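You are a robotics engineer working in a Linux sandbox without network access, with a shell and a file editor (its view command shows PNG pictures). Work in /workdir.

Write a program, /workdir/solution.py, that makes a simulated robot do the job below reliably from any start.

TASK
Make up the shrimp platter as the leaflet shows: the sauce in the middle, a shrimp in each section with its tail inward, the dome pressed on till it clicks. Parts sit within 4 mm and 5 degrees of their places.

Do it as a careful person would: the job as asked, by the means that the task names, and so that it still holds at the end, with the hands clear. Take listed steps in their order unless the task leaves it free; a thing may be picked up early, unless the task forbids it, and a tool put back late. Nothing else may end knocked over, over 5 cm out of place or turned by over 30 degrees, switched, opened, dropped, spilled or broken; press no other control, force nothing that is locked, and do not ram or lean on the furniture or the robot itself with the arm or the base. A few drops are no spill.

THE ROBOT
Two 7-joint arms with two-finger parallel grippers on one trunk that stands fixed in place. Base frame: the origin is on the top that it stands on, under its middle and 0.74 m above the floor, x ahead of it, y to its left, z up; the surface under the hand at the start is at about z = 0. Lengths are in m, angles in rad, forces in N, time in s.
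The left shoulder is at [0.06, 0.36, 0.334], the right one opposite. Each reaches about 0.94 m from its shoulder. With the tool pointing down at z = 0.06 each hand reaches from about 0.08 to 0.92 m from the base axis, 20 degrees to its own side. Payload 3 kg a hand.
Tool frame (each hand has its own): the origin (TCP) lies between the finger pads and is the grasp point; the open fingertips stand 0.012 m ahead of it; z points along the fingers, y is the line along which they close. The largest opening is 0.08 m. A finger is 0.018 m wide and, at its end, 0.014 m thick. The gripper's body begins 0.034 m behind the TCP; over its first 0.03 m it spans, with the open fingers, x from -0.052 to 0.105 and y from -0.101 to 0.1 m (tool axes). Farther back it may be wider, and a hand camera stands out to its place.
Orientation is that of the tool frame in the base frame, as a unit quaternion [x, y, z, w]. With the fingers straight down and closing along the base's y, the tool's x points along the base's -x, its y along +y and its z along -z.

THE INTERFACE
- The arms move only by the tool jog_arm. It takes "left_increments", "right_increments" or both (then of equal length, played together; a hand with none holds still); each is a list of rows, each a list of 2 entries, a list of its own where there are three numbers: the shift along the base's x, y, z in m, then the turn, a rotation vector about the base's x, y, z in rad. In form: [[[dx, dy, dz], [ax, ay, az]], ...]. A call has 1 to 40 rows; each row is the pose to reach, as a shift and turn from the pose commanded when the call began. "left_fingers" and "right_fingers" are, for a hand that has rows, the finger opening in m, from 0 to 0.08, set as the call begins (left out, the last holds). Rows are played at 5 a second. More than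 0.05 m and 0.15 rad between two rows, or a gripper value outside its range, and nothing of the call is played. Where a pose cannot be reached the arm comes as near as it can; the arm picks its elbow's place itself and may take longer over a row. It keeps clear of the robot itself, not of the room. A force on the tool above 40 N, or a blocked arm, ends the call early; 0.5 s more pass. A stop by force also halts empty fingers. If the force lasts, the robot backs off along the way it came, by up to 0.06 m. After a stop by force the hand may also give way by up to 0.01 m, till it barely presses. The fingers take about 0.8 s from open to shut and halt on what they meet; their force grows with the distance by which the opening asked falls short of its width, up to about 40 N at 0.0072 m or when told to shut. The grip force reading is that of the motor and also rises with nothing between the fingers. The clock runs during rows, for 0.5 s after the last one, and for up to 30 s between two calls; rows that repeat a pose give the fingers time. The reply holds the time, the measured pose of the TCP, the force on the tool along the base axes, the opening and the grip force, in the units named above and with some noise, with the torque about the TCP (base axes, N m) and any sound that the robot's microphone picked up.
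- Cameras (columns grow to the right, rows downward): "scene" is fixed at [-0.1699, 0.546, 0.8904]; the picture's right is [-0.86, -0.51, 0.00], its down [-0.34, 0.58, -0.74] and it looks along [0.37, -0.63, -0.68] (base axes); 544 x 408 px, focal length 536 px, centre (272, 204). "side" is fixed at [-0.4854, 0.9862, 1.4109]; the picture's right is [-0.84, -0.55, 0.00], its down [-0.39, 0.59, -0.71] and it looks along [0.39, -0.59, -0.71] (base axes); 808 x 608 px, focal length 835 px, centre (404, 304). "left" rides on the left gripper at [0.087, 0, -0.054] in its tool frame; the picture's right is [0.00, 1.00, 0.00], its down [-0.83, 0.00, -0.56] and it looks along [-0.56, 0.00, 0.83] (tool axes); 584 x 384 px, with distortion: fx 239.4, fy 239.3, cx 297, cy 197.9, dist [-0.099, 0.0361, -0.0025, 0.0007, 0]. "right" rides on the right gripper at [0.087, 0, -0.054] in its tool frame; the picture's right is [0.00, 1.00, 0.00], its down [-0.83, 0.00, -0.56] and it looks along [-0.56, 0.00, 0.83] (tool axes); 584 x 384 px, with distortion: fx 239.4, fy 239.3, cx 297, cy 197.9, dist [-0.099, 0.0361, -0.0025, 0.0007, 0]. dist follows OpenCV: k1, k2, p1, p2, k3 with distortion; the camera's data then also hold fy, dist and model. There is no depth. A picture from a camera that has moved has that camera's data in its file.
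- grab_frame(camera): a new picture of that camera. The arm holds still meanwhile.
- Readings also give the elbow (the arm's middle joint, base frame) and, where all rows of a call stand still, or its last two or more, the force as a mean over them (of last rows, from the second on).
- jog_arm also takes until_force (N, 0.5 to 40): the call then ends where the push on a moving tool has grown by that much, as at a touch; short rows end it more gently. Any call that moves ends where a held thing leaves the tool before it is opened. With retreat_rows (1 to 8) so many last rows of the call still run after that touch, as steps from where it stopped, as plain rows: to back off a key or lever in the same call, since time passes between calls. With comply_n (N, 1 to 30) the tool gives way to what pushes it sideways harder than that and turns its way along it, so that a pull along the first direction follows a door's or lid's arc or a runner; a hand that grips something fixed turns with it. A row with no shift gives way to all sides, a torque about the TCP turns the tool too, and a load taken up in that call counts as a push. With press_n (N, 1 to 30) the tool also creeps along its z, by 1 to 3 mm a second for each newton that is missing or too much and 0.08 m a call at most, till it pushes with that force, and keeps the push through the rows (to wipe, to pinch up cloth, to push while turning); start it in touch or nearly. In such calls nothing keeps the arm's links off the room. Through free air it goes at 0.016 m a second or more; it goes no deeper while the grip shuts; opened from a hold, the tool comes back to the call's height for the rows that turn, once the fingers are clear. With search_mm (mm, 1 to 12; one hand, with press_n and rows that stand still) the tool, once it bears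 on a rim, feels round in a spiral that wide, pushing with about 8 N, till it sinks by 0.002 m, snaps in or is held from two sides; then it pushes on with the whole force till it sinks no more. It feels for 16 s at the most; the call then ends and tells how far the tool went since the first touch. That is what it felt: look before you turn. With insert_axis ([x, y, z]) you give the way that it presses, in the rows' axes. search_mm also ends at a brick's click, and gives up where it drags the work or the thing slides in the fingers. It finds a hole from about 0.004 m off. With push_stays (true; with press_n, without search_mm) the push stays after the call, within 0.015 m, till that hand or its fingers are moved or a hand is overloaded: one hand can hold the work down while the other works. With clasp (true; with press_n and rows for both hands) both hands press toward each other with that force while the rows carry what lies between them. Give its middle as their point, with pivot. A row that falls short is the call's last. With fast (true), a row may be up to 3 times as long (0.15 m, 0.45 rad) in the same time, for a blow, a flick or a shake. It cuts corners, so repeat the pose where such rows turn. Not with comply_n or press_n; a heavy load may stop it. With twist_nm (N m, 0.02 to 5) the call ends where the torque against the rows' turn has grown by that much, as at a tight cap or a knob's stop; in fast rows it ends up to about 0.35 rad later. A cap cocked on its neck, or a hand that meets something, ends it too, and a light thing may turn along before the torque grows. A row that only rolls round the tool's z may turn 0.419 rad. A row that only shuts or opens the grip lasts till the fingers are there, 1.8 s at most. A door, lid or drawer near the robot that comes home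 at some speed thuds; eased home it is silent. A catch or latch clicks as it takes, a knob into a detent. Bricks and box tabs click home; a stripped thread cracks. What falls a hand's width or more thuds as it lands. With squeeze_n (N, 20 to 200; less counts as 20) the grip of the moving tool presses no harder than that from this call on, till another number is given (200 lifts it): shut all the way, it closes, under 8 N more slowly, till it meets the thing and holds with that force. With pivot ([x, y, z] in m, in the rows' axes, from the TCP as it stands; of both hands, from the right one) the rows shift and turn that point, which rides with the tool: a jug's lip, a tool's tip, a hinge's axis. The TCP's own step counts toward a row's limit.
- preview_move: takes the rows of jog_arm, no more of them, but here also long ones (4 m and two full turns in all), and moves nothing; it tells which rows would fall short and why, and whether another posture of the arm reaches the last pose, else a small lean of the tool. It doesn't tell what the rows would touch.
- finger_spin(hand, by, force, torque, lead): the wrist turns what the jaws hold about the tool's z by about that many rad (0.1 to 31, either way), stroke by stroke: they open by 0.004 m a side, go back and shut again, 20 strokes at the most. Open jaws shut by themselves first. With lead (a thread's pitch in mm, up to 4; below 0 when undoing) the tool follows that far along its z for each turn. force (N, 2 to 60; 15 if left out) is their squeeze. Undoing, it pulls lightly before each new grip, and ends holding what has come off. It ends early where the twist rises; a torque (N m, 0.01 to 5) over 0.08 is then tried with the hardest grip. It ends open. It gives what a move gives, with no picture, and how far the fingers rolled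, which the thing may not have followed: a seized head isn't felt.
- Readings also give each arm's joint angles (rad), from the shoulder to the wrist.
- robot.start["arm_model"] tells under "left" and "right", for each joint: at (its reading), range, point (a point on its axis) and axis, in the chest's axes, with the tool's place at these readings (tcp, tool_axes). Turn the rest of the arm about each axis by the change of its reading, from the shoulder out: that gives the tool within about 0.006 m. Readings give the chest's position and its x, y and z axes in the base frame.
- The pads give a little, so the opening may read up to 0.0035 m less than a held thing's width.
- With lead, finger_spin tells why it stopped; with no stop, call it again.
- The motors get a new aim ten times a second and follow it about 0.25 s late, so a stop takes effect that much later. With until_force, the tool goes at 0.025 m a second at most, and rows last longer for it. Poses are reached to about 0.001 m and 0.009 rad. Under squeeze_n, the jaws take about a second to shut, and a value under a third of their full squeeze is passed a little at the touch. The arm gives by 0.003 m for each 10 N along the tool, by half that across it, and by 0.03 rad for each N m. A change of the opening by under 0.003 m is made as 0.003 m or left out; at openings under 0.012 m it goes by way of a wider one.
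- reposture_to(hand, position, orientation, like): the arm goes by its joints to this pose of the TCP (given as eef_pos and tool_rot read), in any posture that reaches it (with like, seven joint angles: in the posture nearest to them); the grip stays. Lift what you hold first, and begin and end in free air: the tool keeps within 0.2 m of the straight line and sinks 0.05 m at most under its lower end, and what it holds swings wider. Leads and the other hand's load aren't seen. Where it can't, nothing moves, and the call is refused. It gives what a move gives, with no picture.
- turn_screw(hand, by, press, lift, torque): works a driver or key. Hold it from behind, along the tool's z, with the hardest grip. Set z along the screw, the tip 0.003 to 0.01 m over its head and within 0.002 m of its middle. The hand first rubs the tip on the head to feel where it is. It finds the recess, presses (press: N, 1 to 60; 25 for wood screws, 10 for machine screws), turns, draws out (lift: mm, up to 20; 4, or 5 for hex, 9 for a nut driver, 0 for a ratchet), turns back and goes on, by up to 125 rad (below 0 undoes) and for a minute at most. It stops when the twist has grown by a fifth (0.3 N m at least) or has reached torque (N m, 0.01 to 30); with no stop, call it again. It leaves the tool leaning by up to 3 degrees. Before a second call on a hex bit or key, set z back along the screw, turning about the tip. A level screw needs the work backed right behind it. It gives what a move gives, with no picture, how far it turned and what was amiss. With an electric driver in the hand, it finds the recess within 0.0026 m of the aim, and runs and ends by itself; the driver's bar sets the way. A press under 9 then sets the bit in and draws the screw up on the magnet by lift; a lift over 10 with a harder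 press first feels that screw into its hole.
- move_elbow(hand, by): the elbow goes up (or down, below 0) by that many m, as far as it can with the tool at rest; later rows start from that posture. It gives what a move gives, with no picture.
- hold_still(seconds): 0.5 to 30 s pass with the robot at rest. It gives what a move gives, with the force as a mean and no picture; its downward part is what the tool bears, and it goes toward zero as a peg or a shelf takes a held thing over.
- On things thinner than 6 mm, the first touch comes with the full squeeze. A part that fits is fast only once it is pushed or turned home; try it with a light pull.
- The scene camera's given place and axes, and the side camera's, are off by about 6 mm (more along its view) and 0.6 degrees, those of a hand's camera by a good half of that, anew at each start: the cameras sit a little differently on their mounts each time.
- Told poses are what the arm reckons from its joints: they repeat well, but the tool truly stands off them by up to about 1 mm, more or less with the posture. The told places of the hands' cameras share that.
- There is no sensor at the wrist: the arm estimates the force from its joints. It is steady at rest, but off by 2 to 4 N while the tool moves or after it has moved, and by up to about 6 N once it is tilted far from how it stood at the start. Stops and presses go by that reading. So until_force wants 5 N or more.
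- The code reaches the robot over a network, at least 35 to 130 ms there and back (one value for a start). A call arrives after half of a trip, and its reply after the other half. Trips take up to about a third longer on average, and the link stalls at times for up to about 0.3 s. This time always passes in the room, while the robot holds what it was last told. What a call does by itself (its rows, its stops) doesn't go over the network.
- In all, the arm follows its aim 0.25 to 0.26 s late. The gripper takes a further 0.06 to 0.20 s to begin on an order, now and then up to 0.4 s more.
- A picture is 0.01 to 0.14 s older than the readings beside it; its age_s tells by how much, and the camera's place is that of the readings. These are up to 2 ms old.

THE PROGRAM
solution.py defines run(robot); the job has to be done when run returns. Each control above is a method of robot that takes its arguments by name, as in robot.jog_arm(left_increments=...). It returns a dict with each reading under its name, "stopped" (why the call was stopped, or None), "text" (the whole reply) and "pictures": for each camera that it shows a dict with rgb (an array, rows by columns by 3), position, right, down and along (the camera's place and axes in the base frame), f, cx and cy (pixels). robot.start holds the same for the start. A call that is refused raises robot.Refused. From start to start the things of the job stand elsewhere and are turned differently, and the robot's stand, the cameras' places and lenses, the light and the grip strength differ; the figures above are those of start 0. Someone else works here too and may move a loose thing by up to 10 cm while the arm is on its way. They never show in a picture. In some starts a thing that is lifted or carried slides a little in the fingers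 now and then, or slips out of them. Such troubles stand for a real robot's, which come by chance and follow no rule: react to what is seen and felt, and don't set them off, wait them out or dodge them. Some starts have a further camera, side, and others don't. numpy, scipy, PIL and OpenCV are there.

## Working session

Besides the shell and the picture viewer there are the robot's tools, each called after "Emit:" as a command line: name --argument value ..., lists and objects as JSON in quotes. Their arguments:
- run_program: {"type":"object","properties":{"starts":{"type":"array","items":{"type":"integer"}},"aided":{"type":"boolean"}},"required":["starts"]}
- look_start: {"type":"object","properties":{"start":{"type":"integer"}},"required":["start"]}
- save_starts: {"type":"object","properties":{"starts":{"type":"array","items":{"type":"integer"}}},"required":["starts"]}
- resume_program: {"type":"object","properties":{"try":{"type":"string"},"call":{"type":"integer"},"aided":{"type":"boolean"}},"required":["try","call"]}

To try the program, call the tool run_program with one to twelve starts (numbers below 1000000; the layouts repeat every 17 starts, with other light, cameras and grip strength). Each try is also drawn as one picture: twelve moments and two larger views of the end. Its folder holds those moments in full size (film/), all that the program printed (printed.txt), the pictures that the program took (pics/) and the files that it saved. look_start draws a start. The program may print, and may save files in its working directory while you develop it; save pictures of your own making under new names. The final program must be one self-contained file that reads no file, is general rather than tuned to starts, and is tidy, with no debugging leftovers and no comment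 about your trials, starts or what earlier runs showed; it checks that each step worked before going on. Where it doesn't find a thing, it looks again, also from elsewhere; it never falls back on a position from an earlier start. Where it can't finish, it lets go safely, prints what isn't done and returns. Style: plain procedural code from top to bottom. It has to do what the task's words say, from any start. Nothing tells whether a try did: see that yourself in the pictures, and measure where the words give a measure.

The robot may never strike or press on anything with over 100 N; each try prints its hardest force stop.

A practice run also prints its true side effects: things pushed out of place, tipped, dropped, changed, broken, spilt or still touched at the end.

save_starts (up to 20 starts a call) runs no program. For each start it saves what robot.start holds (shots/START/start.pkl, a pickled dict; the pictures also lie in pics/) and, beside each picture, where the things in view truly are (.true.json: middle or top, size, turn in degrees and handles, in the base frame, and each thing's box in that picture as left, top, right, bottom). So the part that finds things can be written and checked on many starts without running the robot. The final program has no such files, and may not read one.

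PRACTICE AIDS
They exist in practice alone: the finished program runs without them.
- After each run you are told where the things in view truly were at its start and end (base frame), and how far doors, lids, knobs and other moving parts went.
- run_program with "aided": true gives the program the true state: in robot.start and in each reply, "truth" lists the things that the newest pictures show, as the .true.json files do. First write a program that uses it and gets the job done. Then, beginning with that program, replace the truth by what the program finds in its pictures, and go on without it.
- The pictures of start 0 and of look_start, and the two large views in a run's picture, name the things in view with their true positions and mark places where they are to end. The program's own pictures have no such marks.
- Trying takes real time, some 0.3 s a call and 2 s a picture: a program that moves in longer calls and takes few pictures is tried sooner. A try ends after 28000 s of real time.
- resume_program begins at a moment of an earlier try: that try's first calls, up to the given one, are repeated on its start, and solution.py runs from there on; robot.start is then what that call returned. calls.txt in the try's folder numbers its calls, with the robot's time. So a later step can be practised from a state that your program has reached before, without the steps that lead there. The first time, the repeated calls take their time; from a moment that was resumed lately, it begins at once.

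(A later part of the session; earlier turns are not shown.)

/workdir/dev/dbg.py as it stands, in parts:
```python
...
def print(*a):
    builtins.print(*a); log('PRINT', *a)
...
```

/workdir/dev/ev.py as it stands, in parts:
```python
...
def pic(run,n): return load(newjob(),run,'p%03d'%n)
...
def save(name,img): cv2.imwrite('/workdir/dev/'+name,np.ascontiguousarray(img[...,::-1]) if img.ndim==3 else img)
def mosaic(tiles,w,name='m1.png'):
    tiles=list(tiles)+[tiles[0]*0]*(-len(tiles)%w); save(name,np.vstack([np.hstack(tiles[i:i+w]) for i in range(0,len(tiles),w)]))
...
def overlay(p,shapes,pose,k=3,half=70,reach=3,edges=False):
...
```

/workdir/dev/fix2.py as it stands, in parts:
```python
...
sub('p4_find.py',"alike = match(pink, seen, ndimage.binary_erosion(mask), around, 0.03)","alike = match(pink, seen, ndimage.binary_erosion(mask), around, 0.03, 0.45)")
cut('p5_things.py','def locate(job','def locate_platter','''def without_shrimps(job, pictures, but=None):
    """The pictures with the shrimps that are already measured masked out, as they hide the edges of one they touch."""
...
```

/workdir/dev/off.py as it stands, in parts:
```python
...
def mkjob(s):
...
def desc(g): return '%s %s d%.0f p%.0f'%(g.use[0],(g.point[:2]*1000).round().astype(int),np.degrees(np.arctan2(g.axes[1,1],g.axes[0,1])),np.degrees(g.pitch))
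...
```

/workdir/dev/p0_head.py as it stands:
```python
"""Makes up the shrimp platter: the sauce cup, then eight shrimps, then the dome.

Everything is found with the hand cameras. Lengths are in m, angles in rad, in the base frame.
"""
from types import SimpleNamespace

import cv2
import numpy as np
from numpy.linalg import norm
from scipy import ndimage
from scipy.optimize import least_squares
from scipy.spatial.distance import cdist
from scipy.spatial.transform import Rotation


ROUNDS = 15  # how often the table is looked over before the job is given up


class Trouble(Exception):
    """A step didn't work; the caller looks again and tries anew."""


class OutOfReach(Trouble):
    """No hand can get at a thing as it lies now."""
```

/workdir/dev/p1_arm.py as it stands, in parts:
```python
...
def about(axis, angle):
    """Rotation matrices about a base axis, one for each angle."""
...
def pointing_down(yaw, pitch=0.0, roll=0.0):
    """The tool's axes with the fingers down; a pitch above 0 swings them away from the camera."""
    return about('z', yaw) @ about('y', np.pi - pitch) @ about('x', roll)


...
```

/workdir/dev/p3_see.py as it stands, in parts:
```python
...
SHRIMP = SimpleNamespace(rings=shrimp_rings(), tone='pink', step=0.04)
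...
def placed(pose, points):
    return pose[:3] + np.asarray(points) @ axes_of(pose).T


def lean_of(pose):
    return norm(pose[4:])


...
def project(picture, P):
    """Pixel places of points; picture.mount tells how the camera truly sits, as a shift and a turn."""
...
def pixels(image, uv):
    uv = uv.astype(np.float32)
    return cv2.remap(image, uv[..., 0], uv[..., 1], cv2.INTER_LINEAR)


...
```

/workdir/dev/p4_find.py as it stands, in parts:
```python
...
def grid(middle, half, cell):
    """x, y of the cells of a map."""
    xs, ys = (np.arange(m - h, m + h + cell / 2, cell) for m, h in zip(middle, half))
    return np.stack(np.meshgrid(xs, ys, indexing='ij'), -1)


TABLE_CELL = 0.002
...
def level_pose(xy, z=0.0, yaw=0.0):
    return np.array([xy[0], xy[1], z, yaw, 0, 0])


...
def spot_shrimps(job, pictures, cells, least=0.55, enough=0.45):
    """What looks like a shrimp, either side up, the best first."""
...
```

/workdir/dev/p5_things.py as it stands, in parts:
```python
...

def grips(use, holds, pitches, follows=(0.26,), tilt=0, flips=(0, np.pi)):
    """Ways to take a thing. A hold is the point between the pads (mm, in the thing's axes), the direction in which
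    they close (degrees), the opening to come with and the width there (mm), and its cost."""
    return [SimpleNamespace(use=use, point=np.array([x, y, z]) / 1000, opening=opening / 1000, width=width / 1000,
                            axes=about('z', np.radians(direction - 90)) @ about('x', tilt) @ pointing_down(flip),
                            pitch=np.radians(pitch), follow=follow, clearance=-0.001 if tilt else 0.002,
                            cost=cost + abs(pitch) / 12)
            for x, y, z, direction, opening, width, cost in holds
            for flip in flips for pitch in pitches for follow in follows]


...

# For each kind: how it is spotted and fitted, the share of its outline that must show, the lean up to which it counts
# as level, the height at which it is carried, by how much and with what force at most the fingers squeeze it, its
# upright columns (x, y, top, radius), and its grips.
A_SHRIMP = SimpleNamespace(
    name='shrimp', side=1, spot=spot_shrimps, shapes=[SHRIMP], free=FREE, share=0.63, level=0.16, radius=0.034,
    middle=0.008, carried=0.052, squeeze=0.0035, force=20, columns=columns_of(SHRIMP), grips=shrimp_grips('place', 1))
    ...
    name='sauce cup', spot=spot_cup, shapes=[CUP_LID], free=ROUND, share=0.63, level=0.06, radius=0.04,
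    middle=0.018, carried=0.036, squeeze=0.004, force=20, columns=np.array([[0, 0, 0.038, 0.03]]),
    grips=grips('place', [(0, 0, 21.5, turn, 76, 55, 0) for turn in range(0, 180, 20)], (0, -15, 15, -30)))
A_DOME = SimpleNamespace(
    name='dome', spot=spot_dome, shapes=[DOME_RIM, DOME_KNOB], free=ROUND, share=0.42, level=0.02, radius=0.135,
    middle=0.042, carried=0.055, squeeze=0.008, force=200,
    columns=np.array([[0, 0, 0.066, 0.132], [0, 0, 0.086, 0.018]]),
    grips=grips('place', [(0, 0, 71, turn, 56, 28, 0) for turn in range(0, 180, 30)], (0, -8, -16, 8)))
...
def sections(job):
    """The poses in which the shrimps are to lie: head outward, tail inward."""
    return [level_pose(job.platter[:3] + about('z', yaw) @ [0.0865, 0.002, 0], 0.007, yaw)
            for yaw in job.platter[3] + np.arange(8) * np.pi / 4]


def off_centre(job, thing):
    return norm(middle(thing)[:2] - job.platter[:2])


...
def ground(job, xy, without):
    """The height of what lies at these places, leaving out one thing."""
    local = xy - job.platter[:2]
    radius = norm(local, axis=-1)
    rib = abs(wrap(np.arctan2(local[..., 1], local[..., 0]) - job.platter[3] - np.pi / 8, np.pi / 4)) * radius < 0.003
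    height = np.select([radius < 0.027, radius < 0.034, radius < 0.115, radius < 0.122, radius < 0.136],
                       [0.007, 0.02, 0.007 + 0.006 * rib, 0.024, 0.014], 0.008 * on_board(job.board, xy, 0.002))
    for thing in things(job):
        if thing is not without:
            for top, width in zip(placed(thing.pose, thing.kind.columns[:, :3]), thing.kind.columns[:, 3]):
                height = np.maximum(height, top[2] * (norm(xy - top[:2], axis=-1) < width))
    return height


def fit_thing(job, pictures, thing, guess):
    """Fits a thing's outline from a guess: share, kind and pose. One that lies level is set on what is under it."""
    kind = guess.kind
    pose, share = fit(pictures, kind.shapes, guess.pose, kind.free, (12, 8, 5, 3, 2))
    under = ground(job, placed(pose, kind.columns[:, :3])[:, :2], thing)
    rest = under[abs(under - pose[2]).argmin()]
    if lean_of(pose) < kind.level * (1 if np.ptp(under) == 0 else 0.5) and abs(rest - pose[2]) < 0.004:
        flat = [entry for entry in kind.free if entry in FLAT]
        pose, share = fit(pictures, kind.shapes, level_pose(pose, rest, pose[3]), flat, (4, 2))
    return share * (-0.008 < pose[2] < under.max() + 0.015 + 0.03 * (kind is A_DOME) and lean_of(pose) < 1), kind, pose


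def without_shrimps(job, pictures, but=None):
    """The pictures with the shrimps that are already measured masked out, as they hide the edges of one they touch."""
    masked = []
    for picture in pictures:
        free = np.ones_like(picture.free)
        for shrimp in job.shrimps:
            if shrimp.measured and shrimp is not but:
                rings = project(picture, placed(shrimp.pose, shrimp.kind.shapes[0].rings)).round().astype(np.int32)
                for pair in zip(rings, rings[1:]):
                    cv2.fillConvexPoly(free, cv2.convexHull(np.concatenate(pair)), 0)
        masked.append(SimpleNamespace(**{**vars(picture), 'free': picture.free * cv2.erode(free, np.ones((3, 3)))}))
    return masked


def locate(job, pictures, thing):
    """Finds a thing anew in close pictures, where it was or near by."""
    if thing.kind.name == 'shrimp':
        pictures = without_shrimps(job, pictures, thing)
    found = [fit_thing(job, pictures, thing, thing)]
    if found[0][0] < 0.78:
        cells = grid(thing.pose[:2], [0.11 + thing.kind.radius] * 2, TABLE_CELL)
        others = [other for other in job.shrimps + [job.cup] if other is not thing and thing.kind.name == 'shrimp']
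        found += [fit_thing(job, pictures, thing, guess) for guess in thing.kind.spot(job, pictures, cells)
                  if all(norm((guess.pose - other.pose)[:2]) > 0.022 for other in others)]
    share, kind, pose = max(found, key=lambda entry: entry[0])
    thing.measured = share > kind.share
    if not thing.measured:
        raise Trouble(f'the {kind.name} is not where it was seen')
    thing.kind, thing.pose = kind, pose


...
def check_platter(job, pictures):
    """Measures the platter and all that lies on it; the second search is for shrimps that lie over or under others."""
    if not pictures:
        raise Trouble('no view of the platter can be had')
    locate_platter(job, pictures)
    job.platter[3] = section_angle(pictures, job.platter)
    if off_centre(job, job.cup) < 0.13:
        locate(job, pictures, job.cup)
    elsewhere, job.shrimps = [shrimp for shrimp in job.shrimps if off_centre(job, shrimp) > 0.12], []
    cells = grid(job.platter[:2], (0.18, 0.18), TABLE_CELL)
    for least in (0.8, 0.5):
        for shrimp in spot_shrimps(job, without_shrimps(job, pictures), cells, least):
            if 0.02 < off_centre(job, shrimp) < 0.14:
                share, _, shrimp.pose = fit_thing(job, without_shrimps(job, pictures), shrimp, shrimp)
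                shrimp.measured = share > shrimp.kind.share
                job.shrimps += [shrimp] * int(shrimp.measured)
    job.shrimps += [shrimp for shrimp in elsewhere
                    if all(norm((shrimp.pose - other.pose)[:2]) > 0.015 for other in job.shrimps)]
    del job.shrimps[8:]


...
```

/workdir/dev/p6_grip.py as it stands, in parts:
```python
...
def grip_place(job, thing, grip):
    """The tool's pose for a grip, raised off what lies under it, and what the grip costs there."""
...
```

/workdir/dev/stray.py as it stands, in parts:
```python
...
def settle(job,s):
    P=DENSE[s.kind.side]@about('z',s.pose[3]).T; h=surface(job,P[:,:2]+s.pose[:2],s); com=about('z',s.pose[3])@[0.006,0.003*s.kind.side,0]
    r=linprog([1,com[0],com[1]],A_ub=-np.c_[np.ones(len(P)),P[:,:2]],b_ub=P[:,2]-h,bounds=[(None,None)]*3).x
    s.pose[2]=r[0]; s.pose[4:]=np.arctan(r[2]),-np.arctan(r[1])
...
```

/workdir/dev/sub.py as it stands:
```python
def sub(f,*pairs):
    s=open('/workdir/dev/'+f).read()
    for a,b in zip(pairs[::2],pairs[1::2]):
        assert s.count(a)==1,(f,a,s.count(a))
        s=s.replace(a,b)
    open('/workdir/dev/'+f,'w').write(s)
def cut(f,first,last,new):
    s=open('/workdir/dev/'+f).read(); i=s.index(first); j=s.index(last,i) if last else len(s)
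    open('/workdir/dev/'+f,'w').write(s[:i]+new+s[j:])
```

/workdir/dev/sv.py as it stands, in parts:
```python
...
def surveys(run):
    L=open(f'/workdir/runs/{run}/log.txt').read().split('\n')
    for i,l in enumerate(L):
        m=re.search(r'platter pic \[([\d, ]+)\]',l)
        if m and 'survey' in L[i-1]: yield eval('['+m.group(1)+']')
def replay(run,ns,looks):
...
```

```bash
cd /workdir/dev; W=200 ./lg 034_start10 50 380 | grep -v "PP \|sauce\|LS \[[0-9]*, [0-9]*, [0-9]*, [0-9]*, [0-9]*" | cut -c1-170 | head -50; cat > t.py <<'EOF'
from ev import *
T=[]
for n in range(72,78):
    p=pic('034_start10',n); T.append(overlay(p,[],level_pose([0.425,0.11],0.01),k=3,half=65))
mosaic(T,3)
EOF
python t.py
```

```text
[50] found 8 upturned 0 platter (0.368 0.079 0.000 y0.0) board [ 359. -211.] [278. 254.] mount [-0.7 0.8 2.2 1.9 -5.9 3.8] [-1.7 -1.6 4.3 -1.1 1.6 8.6]
[50] CH (0.439 0.111 0.013 y177.2) left fetch [ 18. -14. 7.] op 31 dir 180 pitch -24 cost 9.6 rise 3.8 [ 1.5 0.4 -0.7 2.4 -0.1 0.7 -0.8]
[56] LS [12] (0.439 0.112 0.013 y176.8) moved 0.4 share 0.97 err [0.6 0.2 0. ] yaw -0.2 tilt 3 REL [-12.6 -29.2] 131.8
[56] CH (0.439 0.112 0.013 y176.8) right place op 30 dir -85 pitch 8 cost 25.1 rise 7.3 [ 1.2 0.5 -0.2 2.1 -0. 0.5 0.9]
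[63] LS [13] (0.438 0.112 0.013 y177.3) moved 0.9 share 0.93 err [-0.3 0.1 0. ] yaw 0.3 tilt 3 REL [-13.3 -28.6] 132.3
[66] LS [14] (0.439 0.112 0.013 y177.1) moved 0.3 share 0.83 err [-0. 0.1 0. ] yaw 0.1 tilt 3 REL [-13.1 -28.9] 132.1
[69] feel 1.0 [ 0.9 0. -0.2] z 35.8 F [-1.1 -1.4 -0.7]
[70] fingers 16.5 -> 16.5 0 N
[71] fingers 30.0 -> 30.5 0 N
[72] CH (0.439 0.112 0.013 y177.1) left fetch [ 18. -14. 7.] op 31 dir 180 pitch -24 cost 9.6 rise 3.8 [ 1.5 0.4 -0.7 2.4 -0.1 0.7 -0.8]
[79] LS [15] (0.435 0.112 0.013 y-170.1) moved 3.4 share 0.93 err [ 0.8 -0.1 -0.4] yaw 0.9 tilt 4 REL [-14.8 -26. ] 144.9
[79] CH (0.435 0.112 0.013 y-170.1) right place op 27 dir -85 pitch 0 follow 0.30 cost 3.5 rise 3.4 [ 1. 0.5 -0.1 2. -0. 0.7 0.7]
[86] LS [16] (0.435 0.112 0.013 y-170.6) moved 0.8 share 0.93 err [ 0.2 -0.1 -1. ] yaw 0.4 tilt 4 REL [-15.3 -25.6] 144.4
[86] CH (0.435 0.112 0.013 y-170.6) right place op 27 dir -85 pitch 12 follow 0.30 cost 4.1 rise 2.6 [ 1.4 0.5 -0.4 2.1 -0. 0.5 0.8]
[90] LS [17] (0.434 0.112 0.013 y-170.6) moved 0.7 share 0.85 err [-0.2 -0.3 -0.4] yaw 0.4 tilt 4 REL [-15.7 -25.5] 144.4
[93] locate shrimpUP pic [18] (0.443 0.158 0.012 y65.1 l33.9) moved 46.8 share 0.78 err [19. 19.1 3.9] yaw 0.0 REL [77.9 82.9] 0.0
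[93] CH (0.443 0.158 0.012 y65.1 l33.9) right fetch [0. 6. 7.] op 70 dir 0 pitch -12 cost 17.2 rise 4.0 [0.6 0.9 0.3 1.3 0. 1.3 1.3]
[98] LS [19] (0.435 0.112 0.012 y-169.8 l7.6) moved 46.5 share 0.93 err [ 0.4 -1.2 -2. ] yaw 1.2 tilt 4 REL [-15.9 -26.5] 145.2
[98] CH (0.435 0.112 0.012 y-169.8 l7.6) right place op 27 dir -85 pitch 12 follow 0.30 cost 26.4 rise 6.5 [ 1.2 0.4 -0.3 2.2 0. 0.3 0.7]
[103] LS [20] (0.434 0.112 0.013 y-171.0) moved 1.7 share 0.83 err [-0.4 -0.4 -0.4] yaw -0.0 tilt 4 REL [-15.9 -25.4] 144.0
[103] LS [19, 20] (0.435 0.113 0.013 y-170.7 l4.8) moved 1.0 share 0.92 REL [-15.5 -25.8] 144.3
[106] LS [21] (0.433 0.112 0.014 y-170.8 l4.8) moved 1.5 share 0.73 err [-1. -0.8 -0.1] yaw 0.2 tilt 4 REL [-16.6 -25.3] 144.2
[106] LS [19, 20, 21] (0.435 0.112 0.013 y-171.0) moved 1.5 share 0.79 REL [-15.4 -25.6] 144.0
[109] feel 0.9 [0.6 0.6 0.3] z 30.4 F [-0.4 -1.8 -1.2]
[110] fingers 16.5 -> 19.9 11 N
[111] STOP jog_arm stopped in row 3 (right hand): the held thing left the tool
[111] PRINT the shrimp has slipped out of the fingers
[116] feel 0.2 [0.2 0. 0.1] z 55.1 F [-1.7 -1. 0.8]
[117] fingers 27.0 -> 27.2 0 N
[143] survey
[168] found 8 upturned 0 platter (0.368 0.079 0.000 y0.0) board [ 358. -210.] [252. 276.] mount [-1.2 0.8 2.3 2. -4.6 3. ] [-1.5 -1.8 4.2 -2.1 1.1 7.9]
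[168] CH (0.426 0.112 0.010 y-159.1 l15.4) right place op 30 dir 95 pitch -16 follow 0.00 cost 28.1 rise 7.8 [ 1.3 0.4 -0.3 2.3 -0. 0.2 -2.6]
[176] LS [34] (0.425 0.113 0.010 y-159.3 l13.3) moved 1.1 share 0.97 err [-0. 0.1 -1.1] yaw -0.3 tilt 13 REL [-20.9 -16.9] 155.7
[179] LS [35] (0.425 0.113 0.011 y-159.5 l13.9) moved 1.0 share 0.97 err [ 0.2 0.3 -0.2] yaw -0.5 tilt 13 REL [-20.6 -16.8] 155.5
[179] LS [34, 35] (0.425 0.113 0.010 y-159.3 l13.6) moved 0.6 share 0.97 REL [-20.7 -16.8] 155.7
[182] feel 0.2 [-0.1 0.1 -0.2] z 34.9 F [-1.7 -1.5 1.4]
[183] fingers 16.5 -> 16.5 0 N
[184] fingers 30.0 -> 30.5 0 N
[185] CH (0.425 0.113 0.010 y-159.3 l13.6) right place op 30 dir -85 pitch 16 follow 0.00 cost 27.7 rise 7.6 [ 1.2 0.4 -0.3 2.3 -0. 0.3 0.6]
[190] locate shrimpUP pic [36] (0.482 0.075 0.008 y14.4 l31.5) moved 68.7 share 0.83 err [32.8 -5.7 0.1] yaw 0.0 REL [118.7 -3.9] 0.0
[190] CH (0.482 0.075 0.008 y14.4 l31.5) left fetch [0. 6. 7.] op 70 dir 0 pitch 0 cost 36.5 rise 5.6 [ 0.3 0.4 0.2 2.1 0. 0.9 -0.8]
[197] LS [37] (0.421 0.112 0.010 y-148.1 l14.6) moved 71.9 share 0.95 err [-0.6 -1.7 -1. ] yaw -0.1 tilt 14 REL [-24.7 -14.2] 166.9
[197] PRINT no hand can get at the shrimp
[221] survey
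[246] found 7 upturned 0 platter (0.368 0.079 0.000 y0.0) board [ 358. -211.] [254. 276.] mount [-0.7 0.8 2.3 2.2 -5.9 3.3] [-1.6 -1.6 4.2 -1.2 1.2 8.2]
[246] PRINT only 7 shrimps are seen
[267] survey
[293] found 8 upturned 0 platter (0.368 0.079 0.000 y0.0) board [ 358. -211.] [254. 276.] mount [-1. 1.3 2.4 3.1 -5.1 4. ] [-1.4 -1.5 4.2 -1.1 0.8 8.1]
[293] CH (0.421 0.112 0.010 y-147.6 l16.5) right place op 30 dir 95 pitch -16 follow 0.00 cost 28.1 rise 7.5 [ 1.1 0.4 -0.2 2.3 -0. 0.3 -2.8]
[300] LS [62] (0.421 0.113 0.009 y-148.7 l13.5) moved 1.6 share 0.96 err [-0.6 -0.6 -1.5] yaw -0.7 tilt 14 REL [-23.9 -13.4] 166.3
```

View /workdir/dev/m1.png

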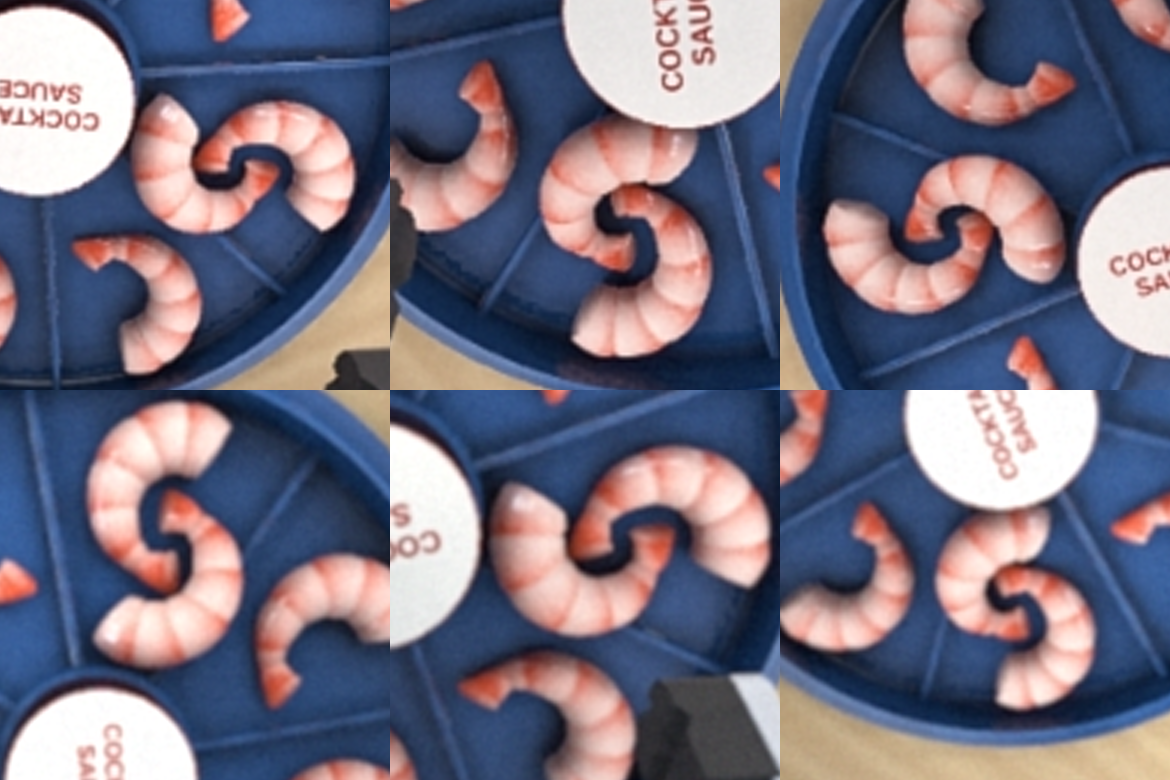

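```bash
cd /workdir/dev; cat > holds.py <<'EOF'
from ev import *
c=0.25; N=400
m=np.zeros((N,N),np.uint8)
R=SHRIMP.rings*1000
for k in range(len(R)-1): cv2.fillConvexPoly(m,cv2.convexHull(((R[k:k+2,:,1::-1].reshape(-1,2)/c+N/2)*16).astype(np.int32)),1,shift=4)
sm=ndimage.gaussian_filter(m.astype(float),6); gx,gy=np.gradient(sm)
P=(np.argwhere(m>0)-N/2)*c; G=-np.c_[gx[m>0],gy[m>0]]; G/=norm(G,axis=1)[:,None]+1e-9
cen=R.mean(1); half=(R[...,2].max(1)-R[...,2].min(1))/2
out=[]
for th in range(0,180,15):
    v=np.array([np.cos(np.radians(th)),np.sin(np.radians(th))]); u=np.array([v[1],-v[0]])
    for s in np.arange(-40,41,2.):
        i=np.where(abs(P@u-s)<=9)[0]
        if len(i)<400: continue
        i=i[np.argsort(P[i]@v)]; V=P[i]@v; cuts=np.where(np.diff(V)>3)[0]
        segs=[(0,len(i)-1,99)]
        if len(cuts)==1: room=V[cuts[0]+1]-V[cuts[0]]; segs+=[(0,cuts[0],room),(cuts[0]+1,len(i)-1,room)]
        for a,b,room in segs:
            if room<17: continue
            w=V[b]-V[a]
            lo=i[a:b+1][V[a:b+1]<V[a]+1.0]; hi=i[a:b+1][V[a:b+1]>V[b]-1.0]
            ul,uh=P[lo]@u,P[hi]@u
            gap=max(ul.min()-uh.max(),uh.min()-ul.max(),0)
            def n(idx,sg):
                t=np.arctan2(G[idx]@u,sg*G[idx]@v); inside=(abs(P[idx]@u-s)<7.5)
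                return 0 if (t.min()<0<t.max()) else np.degrees(t[abs(t).argmin()])
            nl,nh=n(lo,-1),n(hi,1); line=np.degrees(np.arctan2(gap,w))
            k=[cdist(P[x].mean(0)[None],cen[:,:2]).argmin() for x in (lo,hi)]
            pt=s*u+(V[a]+V[b])/2*v
            if line<14 and abs(nl)<22 and abs(nh)<22 and abs(nl+nh)<25 and w<66: out.append((th,s,pt,w,line,nl,nh,room,k))
for th,s,pt,w,line,nl,nh,room,k in out: print(th,'(%.0f,%.0f) w%.1f line %.0f n %.0f %.0f room %.0f rings'%(*pt,w,line,nl,nh,room),*k)
EOF
python holds.py | awk '{k=$1" "substr($3,2,1); if (c[k]++%2==0) print}'
```

```text
0 (0,-2) w55.8 line 0 n -14 0 room 99 rings 10 1
0 (0,-6) w56.0 line 0 n 0 0 room 99 rings 10 1
0 (0,-10) w56.0 line 0 n 0 0 room 99 rings 10 1
0 (-21,-12) w13.0 line 0 n 0 0 room 20 rings 10 10
0 (0,-14) w56.0 line 0 n 0 0 room 99 rings 10 1
0 (18,-14) w21.2 line 0 n 4 0 room 22 rings 2 1
0 (-21,-16) w13.0 line 0 n 0 0 room 22 rings 10 10
0 (0,-18) w56.0 line 0 n 0 0 room 99 rings 10 1
0 (18,-18) w20.8 line 0 n 5 0 room 22 rings 1 1
0 (-21,-20) w13.0 line 0 n 0 0 room 22 rings 10 11
0 (-0,-22) w55.0 line 0 n 1 20 room 99 rings 11 1
15 (-3,3) w55.7 line 0 n -17 -6 room 99 rings 10 2
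15 (-2,-1) w56.2 line 0 n 0 0 room 99 rings 11 2
15 (-1,-5) w56.2 line 0 n 0 0 room 99 rings 11 2
15 (-0,-8) w56.2 line 0 n 0 0 room 99 rings 11 2
15 (-21,-16) w13.4 line 0 n 0 3 room 20 rings 11 10
15 (1,-12) w56.2 line 0 n 0 0 room 99 rings 11 2
15 (17,-8) w21.8 line 0 n 0 0 room 21 rings 2 2
15 (-20,-20) w13.2 line 0 n 0 4 room 22 rings 11 10
15 (2,-16) w56.1 line 0 n 0 3 room 99 rings 11 2
15 (19,-12) w21.1 line 0 n 0 3 room 22 rings 1 2
15 (20,-15) w20.8 line 0 n 0 4 room 99 rings 0 1
30 (-8,5) w54.5 line 0 n 0 -17 room 99 rings 11 3
30 (-6,1) w55.3 line 0 n 0 -4 room 99 rings 11 3
30 (-4,-2) w55.6 line 0 n 0 -2 room 99 rings 11 3
30 (-2,-6) w55.7 line 0 n 0 0 room 99 rings 11 2
30 (0,-9) w55.7 line 0 n 0 0 room 99 rings 11 2
30 (-18,-19) w14.5 line 0 n 0 18 room 18 rings 11 10
30 (14,-1) w23.0 line 0 n 0 0 room 18 rings 1 2
30 (16,-4) w23.0 line 0 n 0 0 room 20 rings 0 2
30 (18,-8) w23.0 line 0 n 0 0 room 99 rings 0 2
30 (20,-11) w23.0 line 0 n 0 7 room 99 rings 0 2
30 (22,-15) w21.6 line 0 n 2 19 room 99 rings 0 2
45 (-13,4) w51.4 line 1 n 0 -14 room 99 rings 11 4
45 (-9,2) w52.1 line 2 n 0 -9 room 99 rings 11 4
45 (-6,-1) w52.9 line 6 n 0 -8 room 99 rings 11 3
45 (-3,-3) w53.2 line 8 n 0 0 room 99 rings 11 3
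45 (14,-1) w25.3 line 4 n 0 0 room 99 rings 0 3
45 (16,-3) w25.3 line 4 n 0 0 room 99 rings 0 3
45 (19,-6) w24.9 line 0 n 0 9 room 99 rings 0 3
45 (22,-10) w24.0 line 0 n 0 11 room 99 rings 0 2
60 (-11,1) w48.2 line 12 n 0 -21 room 99 rings 11 4
60 (8,3) w27.8 line 4 n -6 0 room 99 rings 0 4
60 (12,1) w27.7 line 2 n 0 0 room 99 rings 0 4
60 (15,-2) w27.3 line 0 n 0 5 room 99 rings 0 3
60 (19,-4) w27.0 line 0 n 0 5 room 99 rings 0 3
60 (22,-6) w26.3 line 0 n 0 19 room 99 rings 0 3
75 (5,3) w30.5 line 6 n -17 0 room 99 rings 0 4
75 (9,2) w30.8 line 6 n -5 0 room 99 rings 0 4
75 (13,1) w31.2 line 6 n -5 0 room 99 rings 0 4
75 (16,-1) w31.0 line 6 n -4 14 room 99 rings 0 4
75 (20,-3) w29.9 line 8 n 0 20 room 99 rings 0 3
90 (-4,8) w21.0 line 0 n 0 0 room 99 rings 3 5
90 (4,2) w33.5 line 6 n -20 0 room 99 rings 0 5
90 (8,1) w35.0 line 12 n -20 0 room 99 rings 0 5
90 (12,-0) w36.0 line 12 n -19 6 room 99 rings 0 4
105 (-22,-3) w25.7 line 6 n 0 -21 room 99 rings 11 7
105 (-18,-1) w26.9 line 12 n 0 -18 room 99 rings 11 6
105 (15,-0) w42.7 line 13 n 0 19 room 99 rings 0 5
105 (19,0) w41.5 line 9 n 0 21 room 99 rings 0 4
120 (6,-2) w48.3 line 9 n 0 0 room 99 rings 0 6
120 (9,-0) w48.3 line 9 n 0 0 room 99 rings 0 6
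120 (13,1) w47.3 line 6 n 0 16 room 99 rings 0 5
120 (17,3) w46.2 line 2 n 0 20 room 99 rings 0 5
135 (1,-7) w51.6 line 4 n 0 0 room 99 rings 0 7
135 (4,-4) w51.6 line 4 n 0 0 room 99 rings 0 7
135 (7,-1) w51.6 line 4 n 0 1 room 99 rings 0 7
135 (10,1) w50.7 line 0 n 0 11 room 99 rings 0 6
135 (13,4) w50.0 line 0 n 0 13 room 99 rings 0 6
135 (14,5) w49.0 line 0 n 1 21 room 99 rings 0 6
150 (-25,-18) w13.2 line 0 n 0 -10 room 99 rings 11 10
150 (-23,-14) w13.9 line 0 n 0 -9 room 99 rings 11 9
150 (-21,-11) w14.6 line 6 n 0 -9 room 99 rings 11 9
150 (-2,-13) w52.6 line 0 n -14 0 room 99 rings 0 8
150 (0,-9) w52.6 line 0 n 0 0 room 99 rings 0 8
150 (2,-6) w52.6 line 0 n 0 0 room 99 rings 0 8
150 (4,-2) w52.6 line 0 n 0 0 room 99 rings 0 7
150 (6,1) w52.5 line 0 n 0 0 room 99 rings 0 7
150 (8,5) w51.9 line 0 n 7 7 room 99 rings 1 7
165 (-23,-21) w13.2 line 0 n -14 0 room 99 rings 11 10
165 (-22,-17) w13.2 line 0 n 0 0 room 99 rings 11 10
165 (-2,-18) w53.2 line 0 n -9 0 room 99 rings 0 10
165 (-21,-13) w13.2 line 0 n 0 0 room 21 rings 11 10
165 (-1,-14) w53.7 line 0 n -4 0 room 99 rings 1 10
165 (15,-19) w20.7 line 0 n -4 -19 room 20 rings 1 1
165 (-20,-9) w13.2 line 0 n 0 0 room 20 rings 11 10
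165 (0,-10) w53.9 line 0 n 0 0 room 99 rings 1 10
165 (2,-7) w53.5 line 0 n 0 4 room 99 rings 1 9
165 (3,-3) w53.1 line 0 n 0 4 room 99 rings 1 9
165 (4,1) w52.8 line 0 n 0 4 room 99 rings 1 8
165 (5,5) w52.4 line 0 n 9 5 room 99 rings 1 8
```

```bash
cd /workdir/dev && cat > fix3.py <<'EOF'
from sub import *
cut('p5_things.py','def grips(','# For each kind','''def grips(use, holds, pitches, follows=(0.26,), tilt=0, flips=(0, np.pi), clearance=0.002):
    """Ways to take a thing. A hold is the point between the pads (mm, in the thing's axes), the direction in which
    they close (degrees), the opening to come with and the width there (mm), and its cost."""
    return [SimpleNamespace(use=use, point=np.array([x, y, z]) / 1000, opening=opening / 1000, width=width / 1000,
                            axes=about('z', np.radians(direction - 90)) @ about('x', tilt) @ pointing_down(flip),
                            pitch=np.radians(pitch), follow=follow, clearance=clearance, cost=cost + abs(pitch) / 12)
            for x, y, z, direction, opening, width, cost in holds
            for flip in flips for pitch in pitches for follow in follows]


def shrimp_grips(use, side):
    """With one finger in its hollow a shrimp is held exactly, and there is room to let go in a section.

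    To take it off the platter the hand tilts, so that the outer finger gets over the rib. Holds on its head or over
    its length only fetch it from where that can't be done; out of a corner, the shut fingers drag it.
    """
    mirror = np.array([1, side, 1, side, 1, 1, 1])
    hollow, over_rib = mirror * [[(-3.5, 7, 7, 95, 30, 20, 0)], [(-3.5, 7, 7, 95, 27, 20, 1.5)]]
    head = mirror * [(18, -14, 7, 0, 31, 21, 5.3), (18, -11, 7, 15, 31, 21, 5), (19, -10, 7, 30, 32, 23, 5),
                     (21, -9, 7, 45, 33, 24.5, 5.5), (19, -4, 7, 60, 35, 27, 5.5)]
    length = mirror * [(2, -6, 6, 150, 70, 53, 6), (4, -4, 6, 135, 68, 51, 6), (1, -7, 6, 165, 70, 53, 7)]
    narrow = mirror * [(18, -18, 7, 0, 26, 21, 6.5), (20, -15, 7, 15, 26, 21, 6.5), (16, -4, 7, 30, 28, 23, 6.5),
                       (20, -11, 7, 30, 28, 23, 6.5), (14, -1, 7, 45, 30, 25, 6.5), (22, -10, 7, 45, 29, 24, 6.5),
                       (12, 1, 7, 60, 33, 27.5, 6.5), (13, 1, 7, 75, 36, 31, 7), (9, 0, 6, 120, 55, 48, 7.5),
                       (10, 1, 6, 135, 57, 51, 7.5), (-21, -13, 3.5, 0, 19, 13, 8)]
    hooks = mirror * [(-10, -6.5, 18.5, 0, 0, 0, 5), (-8, -10, 18.5, 15, 0, 0, 5), (-11, -3, 18.5, -15, 0, 0, 5)]
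    return (grips(use, hollow, (0, -8, 8, -16, 16), (0.26, 0.12, 0))
            + grips(use, over_rib, (0, -12, 12), [0.3], tilt=0.1, clearance=-0.001)
            + grips('fetch', hollow, (-24, 24, -36), (0.26, 0))
            + grips('fetch', [*head, *length], (0, -12, 12, -24, 24, -36), (0.26, 0), clearance=0.001)
            + grips('fetch', narrow, (0, -15, 15), (0.26, 0), clearance=0)
            + grips('drag', hooks, [30], [0], flips=[np.pi * (side < 0)]))


def columns_of(shape):
    rings, middles = shape.rings, shape.rings.mean(1)
    return np.c_[middles[:, :2], rings[..., 2].max(1), norm(rings[:, 0] - middles, axis=1) + 0.001,
                 np.ptp(rings[..., 2], axis=1) / 2]


''')
sub('p5_things.py','''# upright columns (x, y, top, radius), and its grips.''','''# upright columns (x, y, top, radius, height of the rounding at the top), and its grips.''',
'np.array([[0, 0, 0.038, 0.03]])','np.array([[0, 0, 0.038, 0.03, 0]])','np.array([[0, 0, 0.066, 0.132], [0, 0, 0.086, 0.018]])','np.array([[0, 0, 0.066, 0.132, 0], [0, 0, 0.086, 0.018, 0]])',
'''            for top, width in zip(placed(thing.pose, thing.kind.columns[:, :3]), thing.kind.columns[:, 3]):
                height = np.maximum(height, top[2] * (norm(xy - top[:2], axis=-1) < width))
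''','''            tops, (radii, rounding) = placed(thing.pose, thing.kind.columns[:, :3]), thing.kind.columns[:, 3:].T
            inward = np.maximum(1 - ((xy[..., None, :] - tops[:, :2]) ** 2).sum(-1) / radii ** 2, 0)
            height = np.maximum(height, ((tops[:, 2] - rounding * (1 - np.sqrt(inward))) * (inward > 0)).max(-1))
''')
EOF
python fix3.py; cat > t.py <<'EOF'
from stray import *
job=mkjob(10); S=sections(job); job.platter[:2]=0.368,0.079; job.cup.pose[:2]=0.369,0.078; S=sections(job)
job.shrimps=[SimpleNamespace(kind=A_SHRIMP,pose=p,measured=True) for p in S if norm(p[:2]-[0.307,0.139])>0.02]
s=SimpleNamespace(kind=A_SHRIMP,measured=True,pose=None); job.shrimps.append(s)
def best(s): 
    t=time.time(); c=sorted([(grip_place(job,s,g)[2],i) for i,g in enumerate(s.kind.grips) if g.use!='drag'])
    return ' | '.join('%.1f %s'%(a,desc(s.kind.grips[i])) for a,i in c[:6:2])+' t%.1f'%(time.time()-t)
for pose in ([0.439,0.112,0.013,177],[0.435,0.112,0.013,-170.5],[0.425,0.113,0.012,-159.3],[0.421,0.112,0.011,-148]):
    s.pose=level_pose(pose,pose[2],np.radians(pose[3])); settle(job,s); print(s.pose[:3]*1000,np.degrees(lean_of(s.pose)).round(),best(s))
    for o in job.shrimps:
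        if o is not s and norm(o.pose[:2]-s.pose[:2])<0.065: print('   neighbour',best(o))
EOF
python t.py; time python stray.py v
```

```text
[439.  112.   17.2] 14.0 1.5 p [-4  7] d-85 p0 | 1.9 p [-4  7] d-85 p0 | 2.0 p [-4  7] d95 p0 t0.4
   neighbour inf p [-4  7] d95 p0 | inf p [-4  7] d95 p0 | inf p [-4  7] d95 p-8 t0.3
   neighbour inf p [-4  7] d95 p0 | inf p [-4  7] d95 p0 | inf p [-4  7] d95 p-8 t0.3
[435.  112.   14.9] 6.0 2.6 p [-4  7] d95 p0 | 3.1 p [-4  7] d95 p-12 | 3.7 p [-4  7] d95 p-8 t0.4
   neighbour inf p [-4  7] d95 p0 | inf p [-4  7] d95 p0 | inf p [-4  7] d95 p-8 t0.3
   neighbour inf p [-4  7] d95 p0 | inf p [-4  7] d95 p0 | inf p [-4  7] d95 p-8 t0.3
[425. 113.  14.] 15.0 2.7 p [-4  7] d-85 p0 | 3.6 p [-4  7] d95 p-8 | 4.1 p [-4  7] d95 p8 t0.3
   neighbour inf p [-4  7] d95 p0 | inf p [-4  7] d95 p0 | inf p [-4  7] d95 p-8 t0.3
   neighbour inf p [-4  7] d95 p0 | inf p [-4  7] d95 p0 | inf p [-4  7] d95 p-8 t0.3
[421.  112.   11.2] 16.0 11.1 f [12  1] d-120 p0 | 11.8 f [13  1] d75 p-15 | 11.9 f [13  1] d75 p0 t0.3
   neighbour 25.4 p [-4  7] d95 p-12 | 25.4 p [-4  7] d-85 p0 | 27.1 p [-4  7] d-85 p-12 t0.3
   neighbour inf p [-4  7] d95 p0 | inf p [-4  7] d95 p0 | inf p [-4  7] d95 p-8 t0.3
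25.7 r81 z5 lean 13 side -1 f [-4 -7] d-95 p8
near <5 0.73 <20 0.98 <inf 1.0
any <5 0.85 <20 1.0 <inf 1.0
real	0m53.871s
user	0m51.111s
sys	0m1.339s
```

```bash
cd /workdir/dev && cat > fix4.py <<'EOF'
from sub import *
sub('p5_things.py','''    return share * (-0.008 < pose[2] < under.max() + 0.015 + 0.03 * (kind is A_DOME) and lean_of(pose) < 1), kind, pose
''','''    if kind.name == 'shrimp':
        body = placed(pose, kind.columns[:, :3])[None]
        share *= min(1, max(pixels(picture.free, project(picture, body)).mean() for picture in pictures) / 0.6)
    likely = -0.008 < pose[2] < under.max() + 0.015 + 0.03 * (kind is A_DOME) and lean_of(pose) < 1
    return share * likely, kind, pose
''')
EOF
python fix4.py; cat > t.py <<'EOF'
from ev import *
import sv
job,W,C=sv.replay('034_start10',list(range(6,12)),1)
s=min(job.shrimps,key=lambda s:norm(s.pose[:2]-[0.439,0.112]))
for n,pose in ((18,[0.435,0.112,0.013,-170.6]),(36,[0.423,0.112,0.011,-153]),(21,[0.435,0.112,0.013,-170.6])):
    p=pic('034_start10',n); s.pose=level_pose(pose,pose[2],np.radians(pose[3])); s.kind=A_SHRIMP
    M=without_shrimps(job,[p],s); print(n,'first %.2f'%fit_thing(job,M,s,s)[0],end=' ')
    try: locate(job,[p],s); print(s.pose[:3]*1000,s.kind.side)
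    except Trouble as e: print(e)
for ns in sv.surveys('034_start10'): sv.replay('034_start10',ns,1)
EOF
python t.py
```

```text
034_start10 6 8 of 8 M1 M0 M1 M1 M1 M1 M0 M1 t15
18 first 0.77 [434.8 112.5  13.2] 1
36 first 0.50 [481.7  74.9   9.1] -1
21 first 0.73 [431.3 111.8  15.9] 1
034_start10 6 8 of 8 M1 M0 M1 M1 M1 M1 M0 M1 t15
034_start10 28 8 of 8 M1 M0 M1 M1 M1 M1 M1 M1 t14
034_start10 44 7 of 8 M1 M0 M1 M1 M1 M1 M1 t15
034_start10 56 8 of 8 M1 M0 M1 M1 M1 M1 M1 M1 t14
034_start10 72 7 of 8 M1 M0 M1 M1 M1 M1 M1 t15
```

```bash
cd /workdir/dev; cat > t.py <<'EOF'
from ev import *
import sv
job,W,C=sv.replay('034_start10',list(range(44,50)),1)
cells = grid(job.platter[:2], (0.18, 0.18), TABLE_CELL); M=without_shrimps(job,C)
for s in spot_shrimps(job,M,cells,0.4):
    if off_centre(job,s)<0.14: r=fit_thing(job,M,s,s); print(s.pose[:2]*1000,np.degrees(s.pose[3]),s.kind.side,'%.2f'%s.score,'->',r[2][:3]*1000,np.degrees([r[2][3],lean_of(r[2])]),'%.2f'%r[0])
s=SimpleNamespace(kind=A_SHRIMP,measured=True,pose=level_pose([0.421,0.112],0.011,np.radians(-148))); r=fit_thing(job,M,s,s); print('true',r[2][:3]*1000,np.degrees([r[2][3],lean_of(r[2])]),r[0])
p=pic('034_start10',36); m=without_shrimps(job,[p])[0]; s.pose=np.array([0.425,0.113,0.010,np.radians(-159.3),0,0]); r=fit_thing(job,[m],s,s); print(r[2][:3]*1000,np.degrees([r[2][3],lean_of(r[2])]),r[0])
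a=overlay(m,[SHRIMP],r[2],k=2,half=None,edges=True); a=(a*(0.5+0.5*cv2.resize(m.free,None,fx=2,fy=2))[...,None]).astype(np.uint8)
save('m1.png',a)
EOF
python t.py
```

```text
034_start10 44 7 of 8 M1 M0 M1 M1 M1 M1 M1 t15
[420.1 115.2] 210.00000000000003 1 0.90 -> [421.9 112.8  10.5] [212.4  17.5] 0.80
[444.1 135.2] 230.0 -1 0.69 -> [435.3 140.7  11. ] [232.2  40.2] 0.54
[360.1  87.2] 29.999999999999996 1 0.66 -> [361.2  88.4  20.3] [33.9 16.9] 0.25
[398.1  97.2] 40.0 1 0.59 -> [399.5 106.    4.5] [40.4 34.1] 0.25
[444.1  99.2] 130.0 1 0.52 -> [437.5  99.1   2.7] [137.6  30.2] 0.29
[372.1 -58.8] 330.0 -1 0.42 -> [372.8 -49.8  15.3] [345.4  23.6] 0.25
[378.1  65.2] 180.0 -1 0.40 -> [372.1  80.3  37. ] [182.3  53.8] 0.16
true [421.9 112.9  10.5] [-147.6   17.2] 0.7864583333333334
[446.7 127.6 -13.7] [-141.2   13.2] 0.0
```

View /workdir/dev/m1.png

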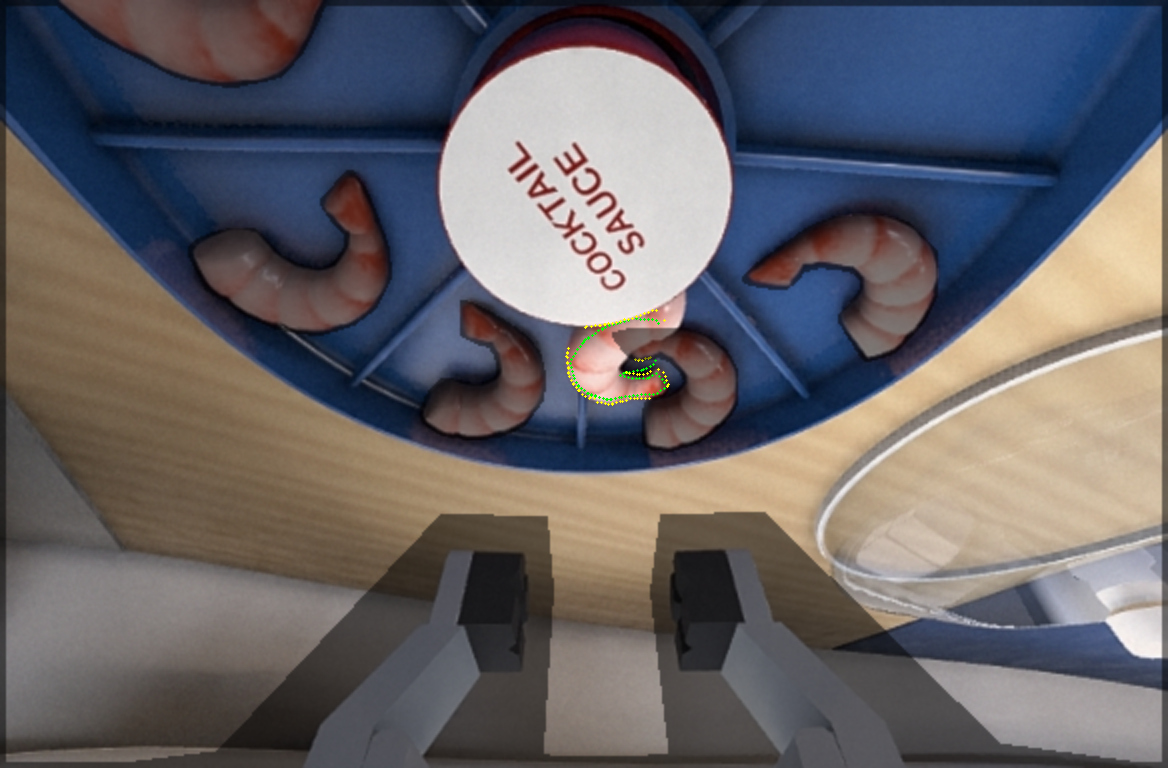

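```bash
cd /workdir/dev && cat > fix5.py <<'EOF'
from sub import *
cut('p5_things.py','def without_shrimps','def locate(job','''def without_others(job, pictures, shrimp=None):
    """The pictures with the cup and the measured shrimps masked out: they hide the edges of a shrimp beside them."""
    others = [job.cup] + [other for other in job.shrimps if other.measured and other is not shrimp]
    masked = []
    for picture in pictures:
        free = np.ones_like(picture.free)
        for other in others:
            rings = project(picture, placed(other.pose, other.kind.shapes[0].rings)).round().astype(np.int32)
            for pair in zip(rings, rings[1:]):
                cv2.fillConvexPoly(free, cv2.convexHull(np.concatenate(pair)), 0)
        masked.append(SimpleNamespace(**{**vars(picture), 'free': picture.free * cv2.erode(free, np.ones((7, 7)))}))
    return masked


''')
sub('p5_things.py','pictures = without_shrimps(job, pictures, thing)','pictures = without_others(job, pictures, thing)',
'body = placed(pose, kind.columns[:, :3])[None]','body = placed(pose, kind.shapes[0].rings.mean(1))[None]',
'''    for least in (0.8, 0.5):
        for shrimp in spot_shrimps(job, without_shrimps(job, pictures), cells, least):
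            if 0.02 < off_centre(job, shrimp) < 0.14:
                share, _, shrimp.pose = fit_thing(job, without_shrimps(job, pictures), shrimp, shrimp)
''','''    for least in (0.85, 0.7, 0.7, 0.55):
        for shrimp in spot_shrimps(job, without_others(job, pictures), cells, least):
            if 0.02 < off_centre(job, shrimp) < 0.14 and len(job.shrimps) < 8:
                share, _, shrimp.pose = fit_thing(job, without_others(job, pictures), shrimp, shrimp)
''','the second search is for shrimps','the later searches are for shrimps',
'"""Measures the platter and all that lies on it; the later searches are for shrimps that lie over or under others."""','"""Measures the platter and all that lies on it; the later searches are for shrimps that touch others."""')
EOF
python fix5.py; cat > t.py <<'EOF'
from ev import *
import sv
job,W,C=sv.replay('034_start10',list(range(6,12)),1)
s=min(job.shrimps,key=lambda s:norm(s.pose[:2]-[0.439,0.112]))
for n,pose in ((18,[0.435,0.112,0.013,-170.6]),(36,[0.423,0.112,0.011,-153]),(21,[0.435,0.112,0.013,-170.6]),(37,[0.423,0.112,0.011,-153])):
    p=pic('034_start10',n); s.pose=level_pose(pose,pose[2],np.radians(pose[3])); s.kind=A_SHRIMP
    M=without_others(job,[p],s); print(n,'first %.2f'%fit_thing(job,M,s,s)[0],end=' ')
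    try: locate(job,[p],s); print(s.pose[:3]*1000,s.kind.side)
    except Trouble as e: print(e)
for ns in sv.surveys('034_start10'): sv.replay('034_start10',ns,1)
EOF
export OMP_NUM_THREADS=1 OPENBLAS_NUM_THREADS=1; (python t.py > a.txt 2>&1 &  python sv.py 027_start9 027_start7 022_start1 > b.txt 2>&1; wait); cat a.txt b.txt | tail -40
```

```text
034_start10 6 8 of 8 M1 M0 M1 M1 M1 M1 M1 M1 t15
18 first 0.78 [435.  112.6  13. ] 1
36 first 0.83 [421.  112.6  10.9] 1
21 first 0.77 [435.4 113.1  13. ] 1
37 first 1.00 [421.3 112.5  10.4] 1
034_start10 6 8 of 8 M1 M0 M1 M1 M1 M1 M1 M1 t15
034_start10 28 8 of 8 M1 M0 M1 M1 M1 M1 M1 M1 t16
034_start10 44 7 of 8 M1 M0 M1 M1 M1 M1 M1 t15
034_start10 56 8 of 8 M1 M0 M1 M1 M1 M1 M1 M1 t13
034_start10 72 7 of 8 M1 M0 M1 M1 M1 M1 M1 t15
027_start9 6 8 of 8 s1 s2 s3 s1 s2 s2 s2 s4 t13
027_start9 30 8 of 8 M1 s2 s2 s4 s1 s1 s4u s1u!! t14
027_start9 41 8 of 8 M1 s4 s2 s3 s1 s1 s4u s3u!! t13
027_start9 66 8 of 8 M1 M0 s2 s4 s2 s1 s1 s4u t14
027_start9 157 8 of 8 M2 M1 M1 M1 M1 M1 M0 s2u t14
027_start7 6 8 of 8 s2 s1 s1 s1 s4 s1 s2 s2 t11
027_start7 78 8 of 8 M1 M1 M1 M0 M0 M1 M1 M1 t14
027_start7 92 8 of 8 M1 M1 M1 M0 M0 M1 M1 M0 t15
022_start1 6 8 of 8 s3 s2 s3 s1 s3 s1 s1 s2 t12
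022_start1 65 8 of 8 M1 M1 M2 M2 M2 M1 s3 s3 t15
```

```bash
cd /workdir/dev; cat > t.py <<'EOF'
import ev
from ev import *
import sv
f0=ev.fit_thing
def ft(job,M,t,s):
    b=s.pose; r=f0(job,M,t,s); print(len(job.shrimps),b[:2]*1000,round(np.degrees(b[3])),getattr(s.kind,'side',0),'%.2f'%getattr(s,'score',0),'->',r[2][:3]*1000,np.degrees([r[2][3],lean_of(r[2])]),'%.2f'%r[0]); return r
ev.fit_thing=ft
job,W,C=sv.replay('034_start10',list(range(44,50)),1)
EOF
python t.py
```

```text
6 [370.  78.] 0 0 0.00 -> [368.9  78.    7. ] [0. 0.] 0.96
0 [370.1  -8.8] 270 1 0.96 -> [369.9  -7.8   7. ] [269.7   0. ] 0.95
1 [310.1  15.2] 230 1 0.95 -> [309.   15.9   7. ] [226.6   0. ] 0.94
2 [430.1  19.2] 320 1 0.95 -> [430.5  19.4   7. ] [315.7   0. ] 0.95
3 [282.1  75.2] 180 1 0.95 -> [282.6  75.7   7. ] [180.2   0. ] 0.97
4 [456.1  81.2] 0 1 0.94 -> [454.4  79.7   7. ] [0.2 0. ] 0.94
5 [366.1 165.2] 90 1 0.94 -> [366.5 164.7   7. ] [88.8  0. ] 0.94
6 [418.1 111.2] 20 -1 0.70 -> [419.4 108.8   8.5] [20.8 21.4] 0.52
6 [428.1 147.2] 30 1 0.67 -> [427.4 142.6   7. ] [42.6  0. ] 0.77
034_start10 44 7 of 8 M1 M0 M1 M1 M1 M1 M1 t16
```

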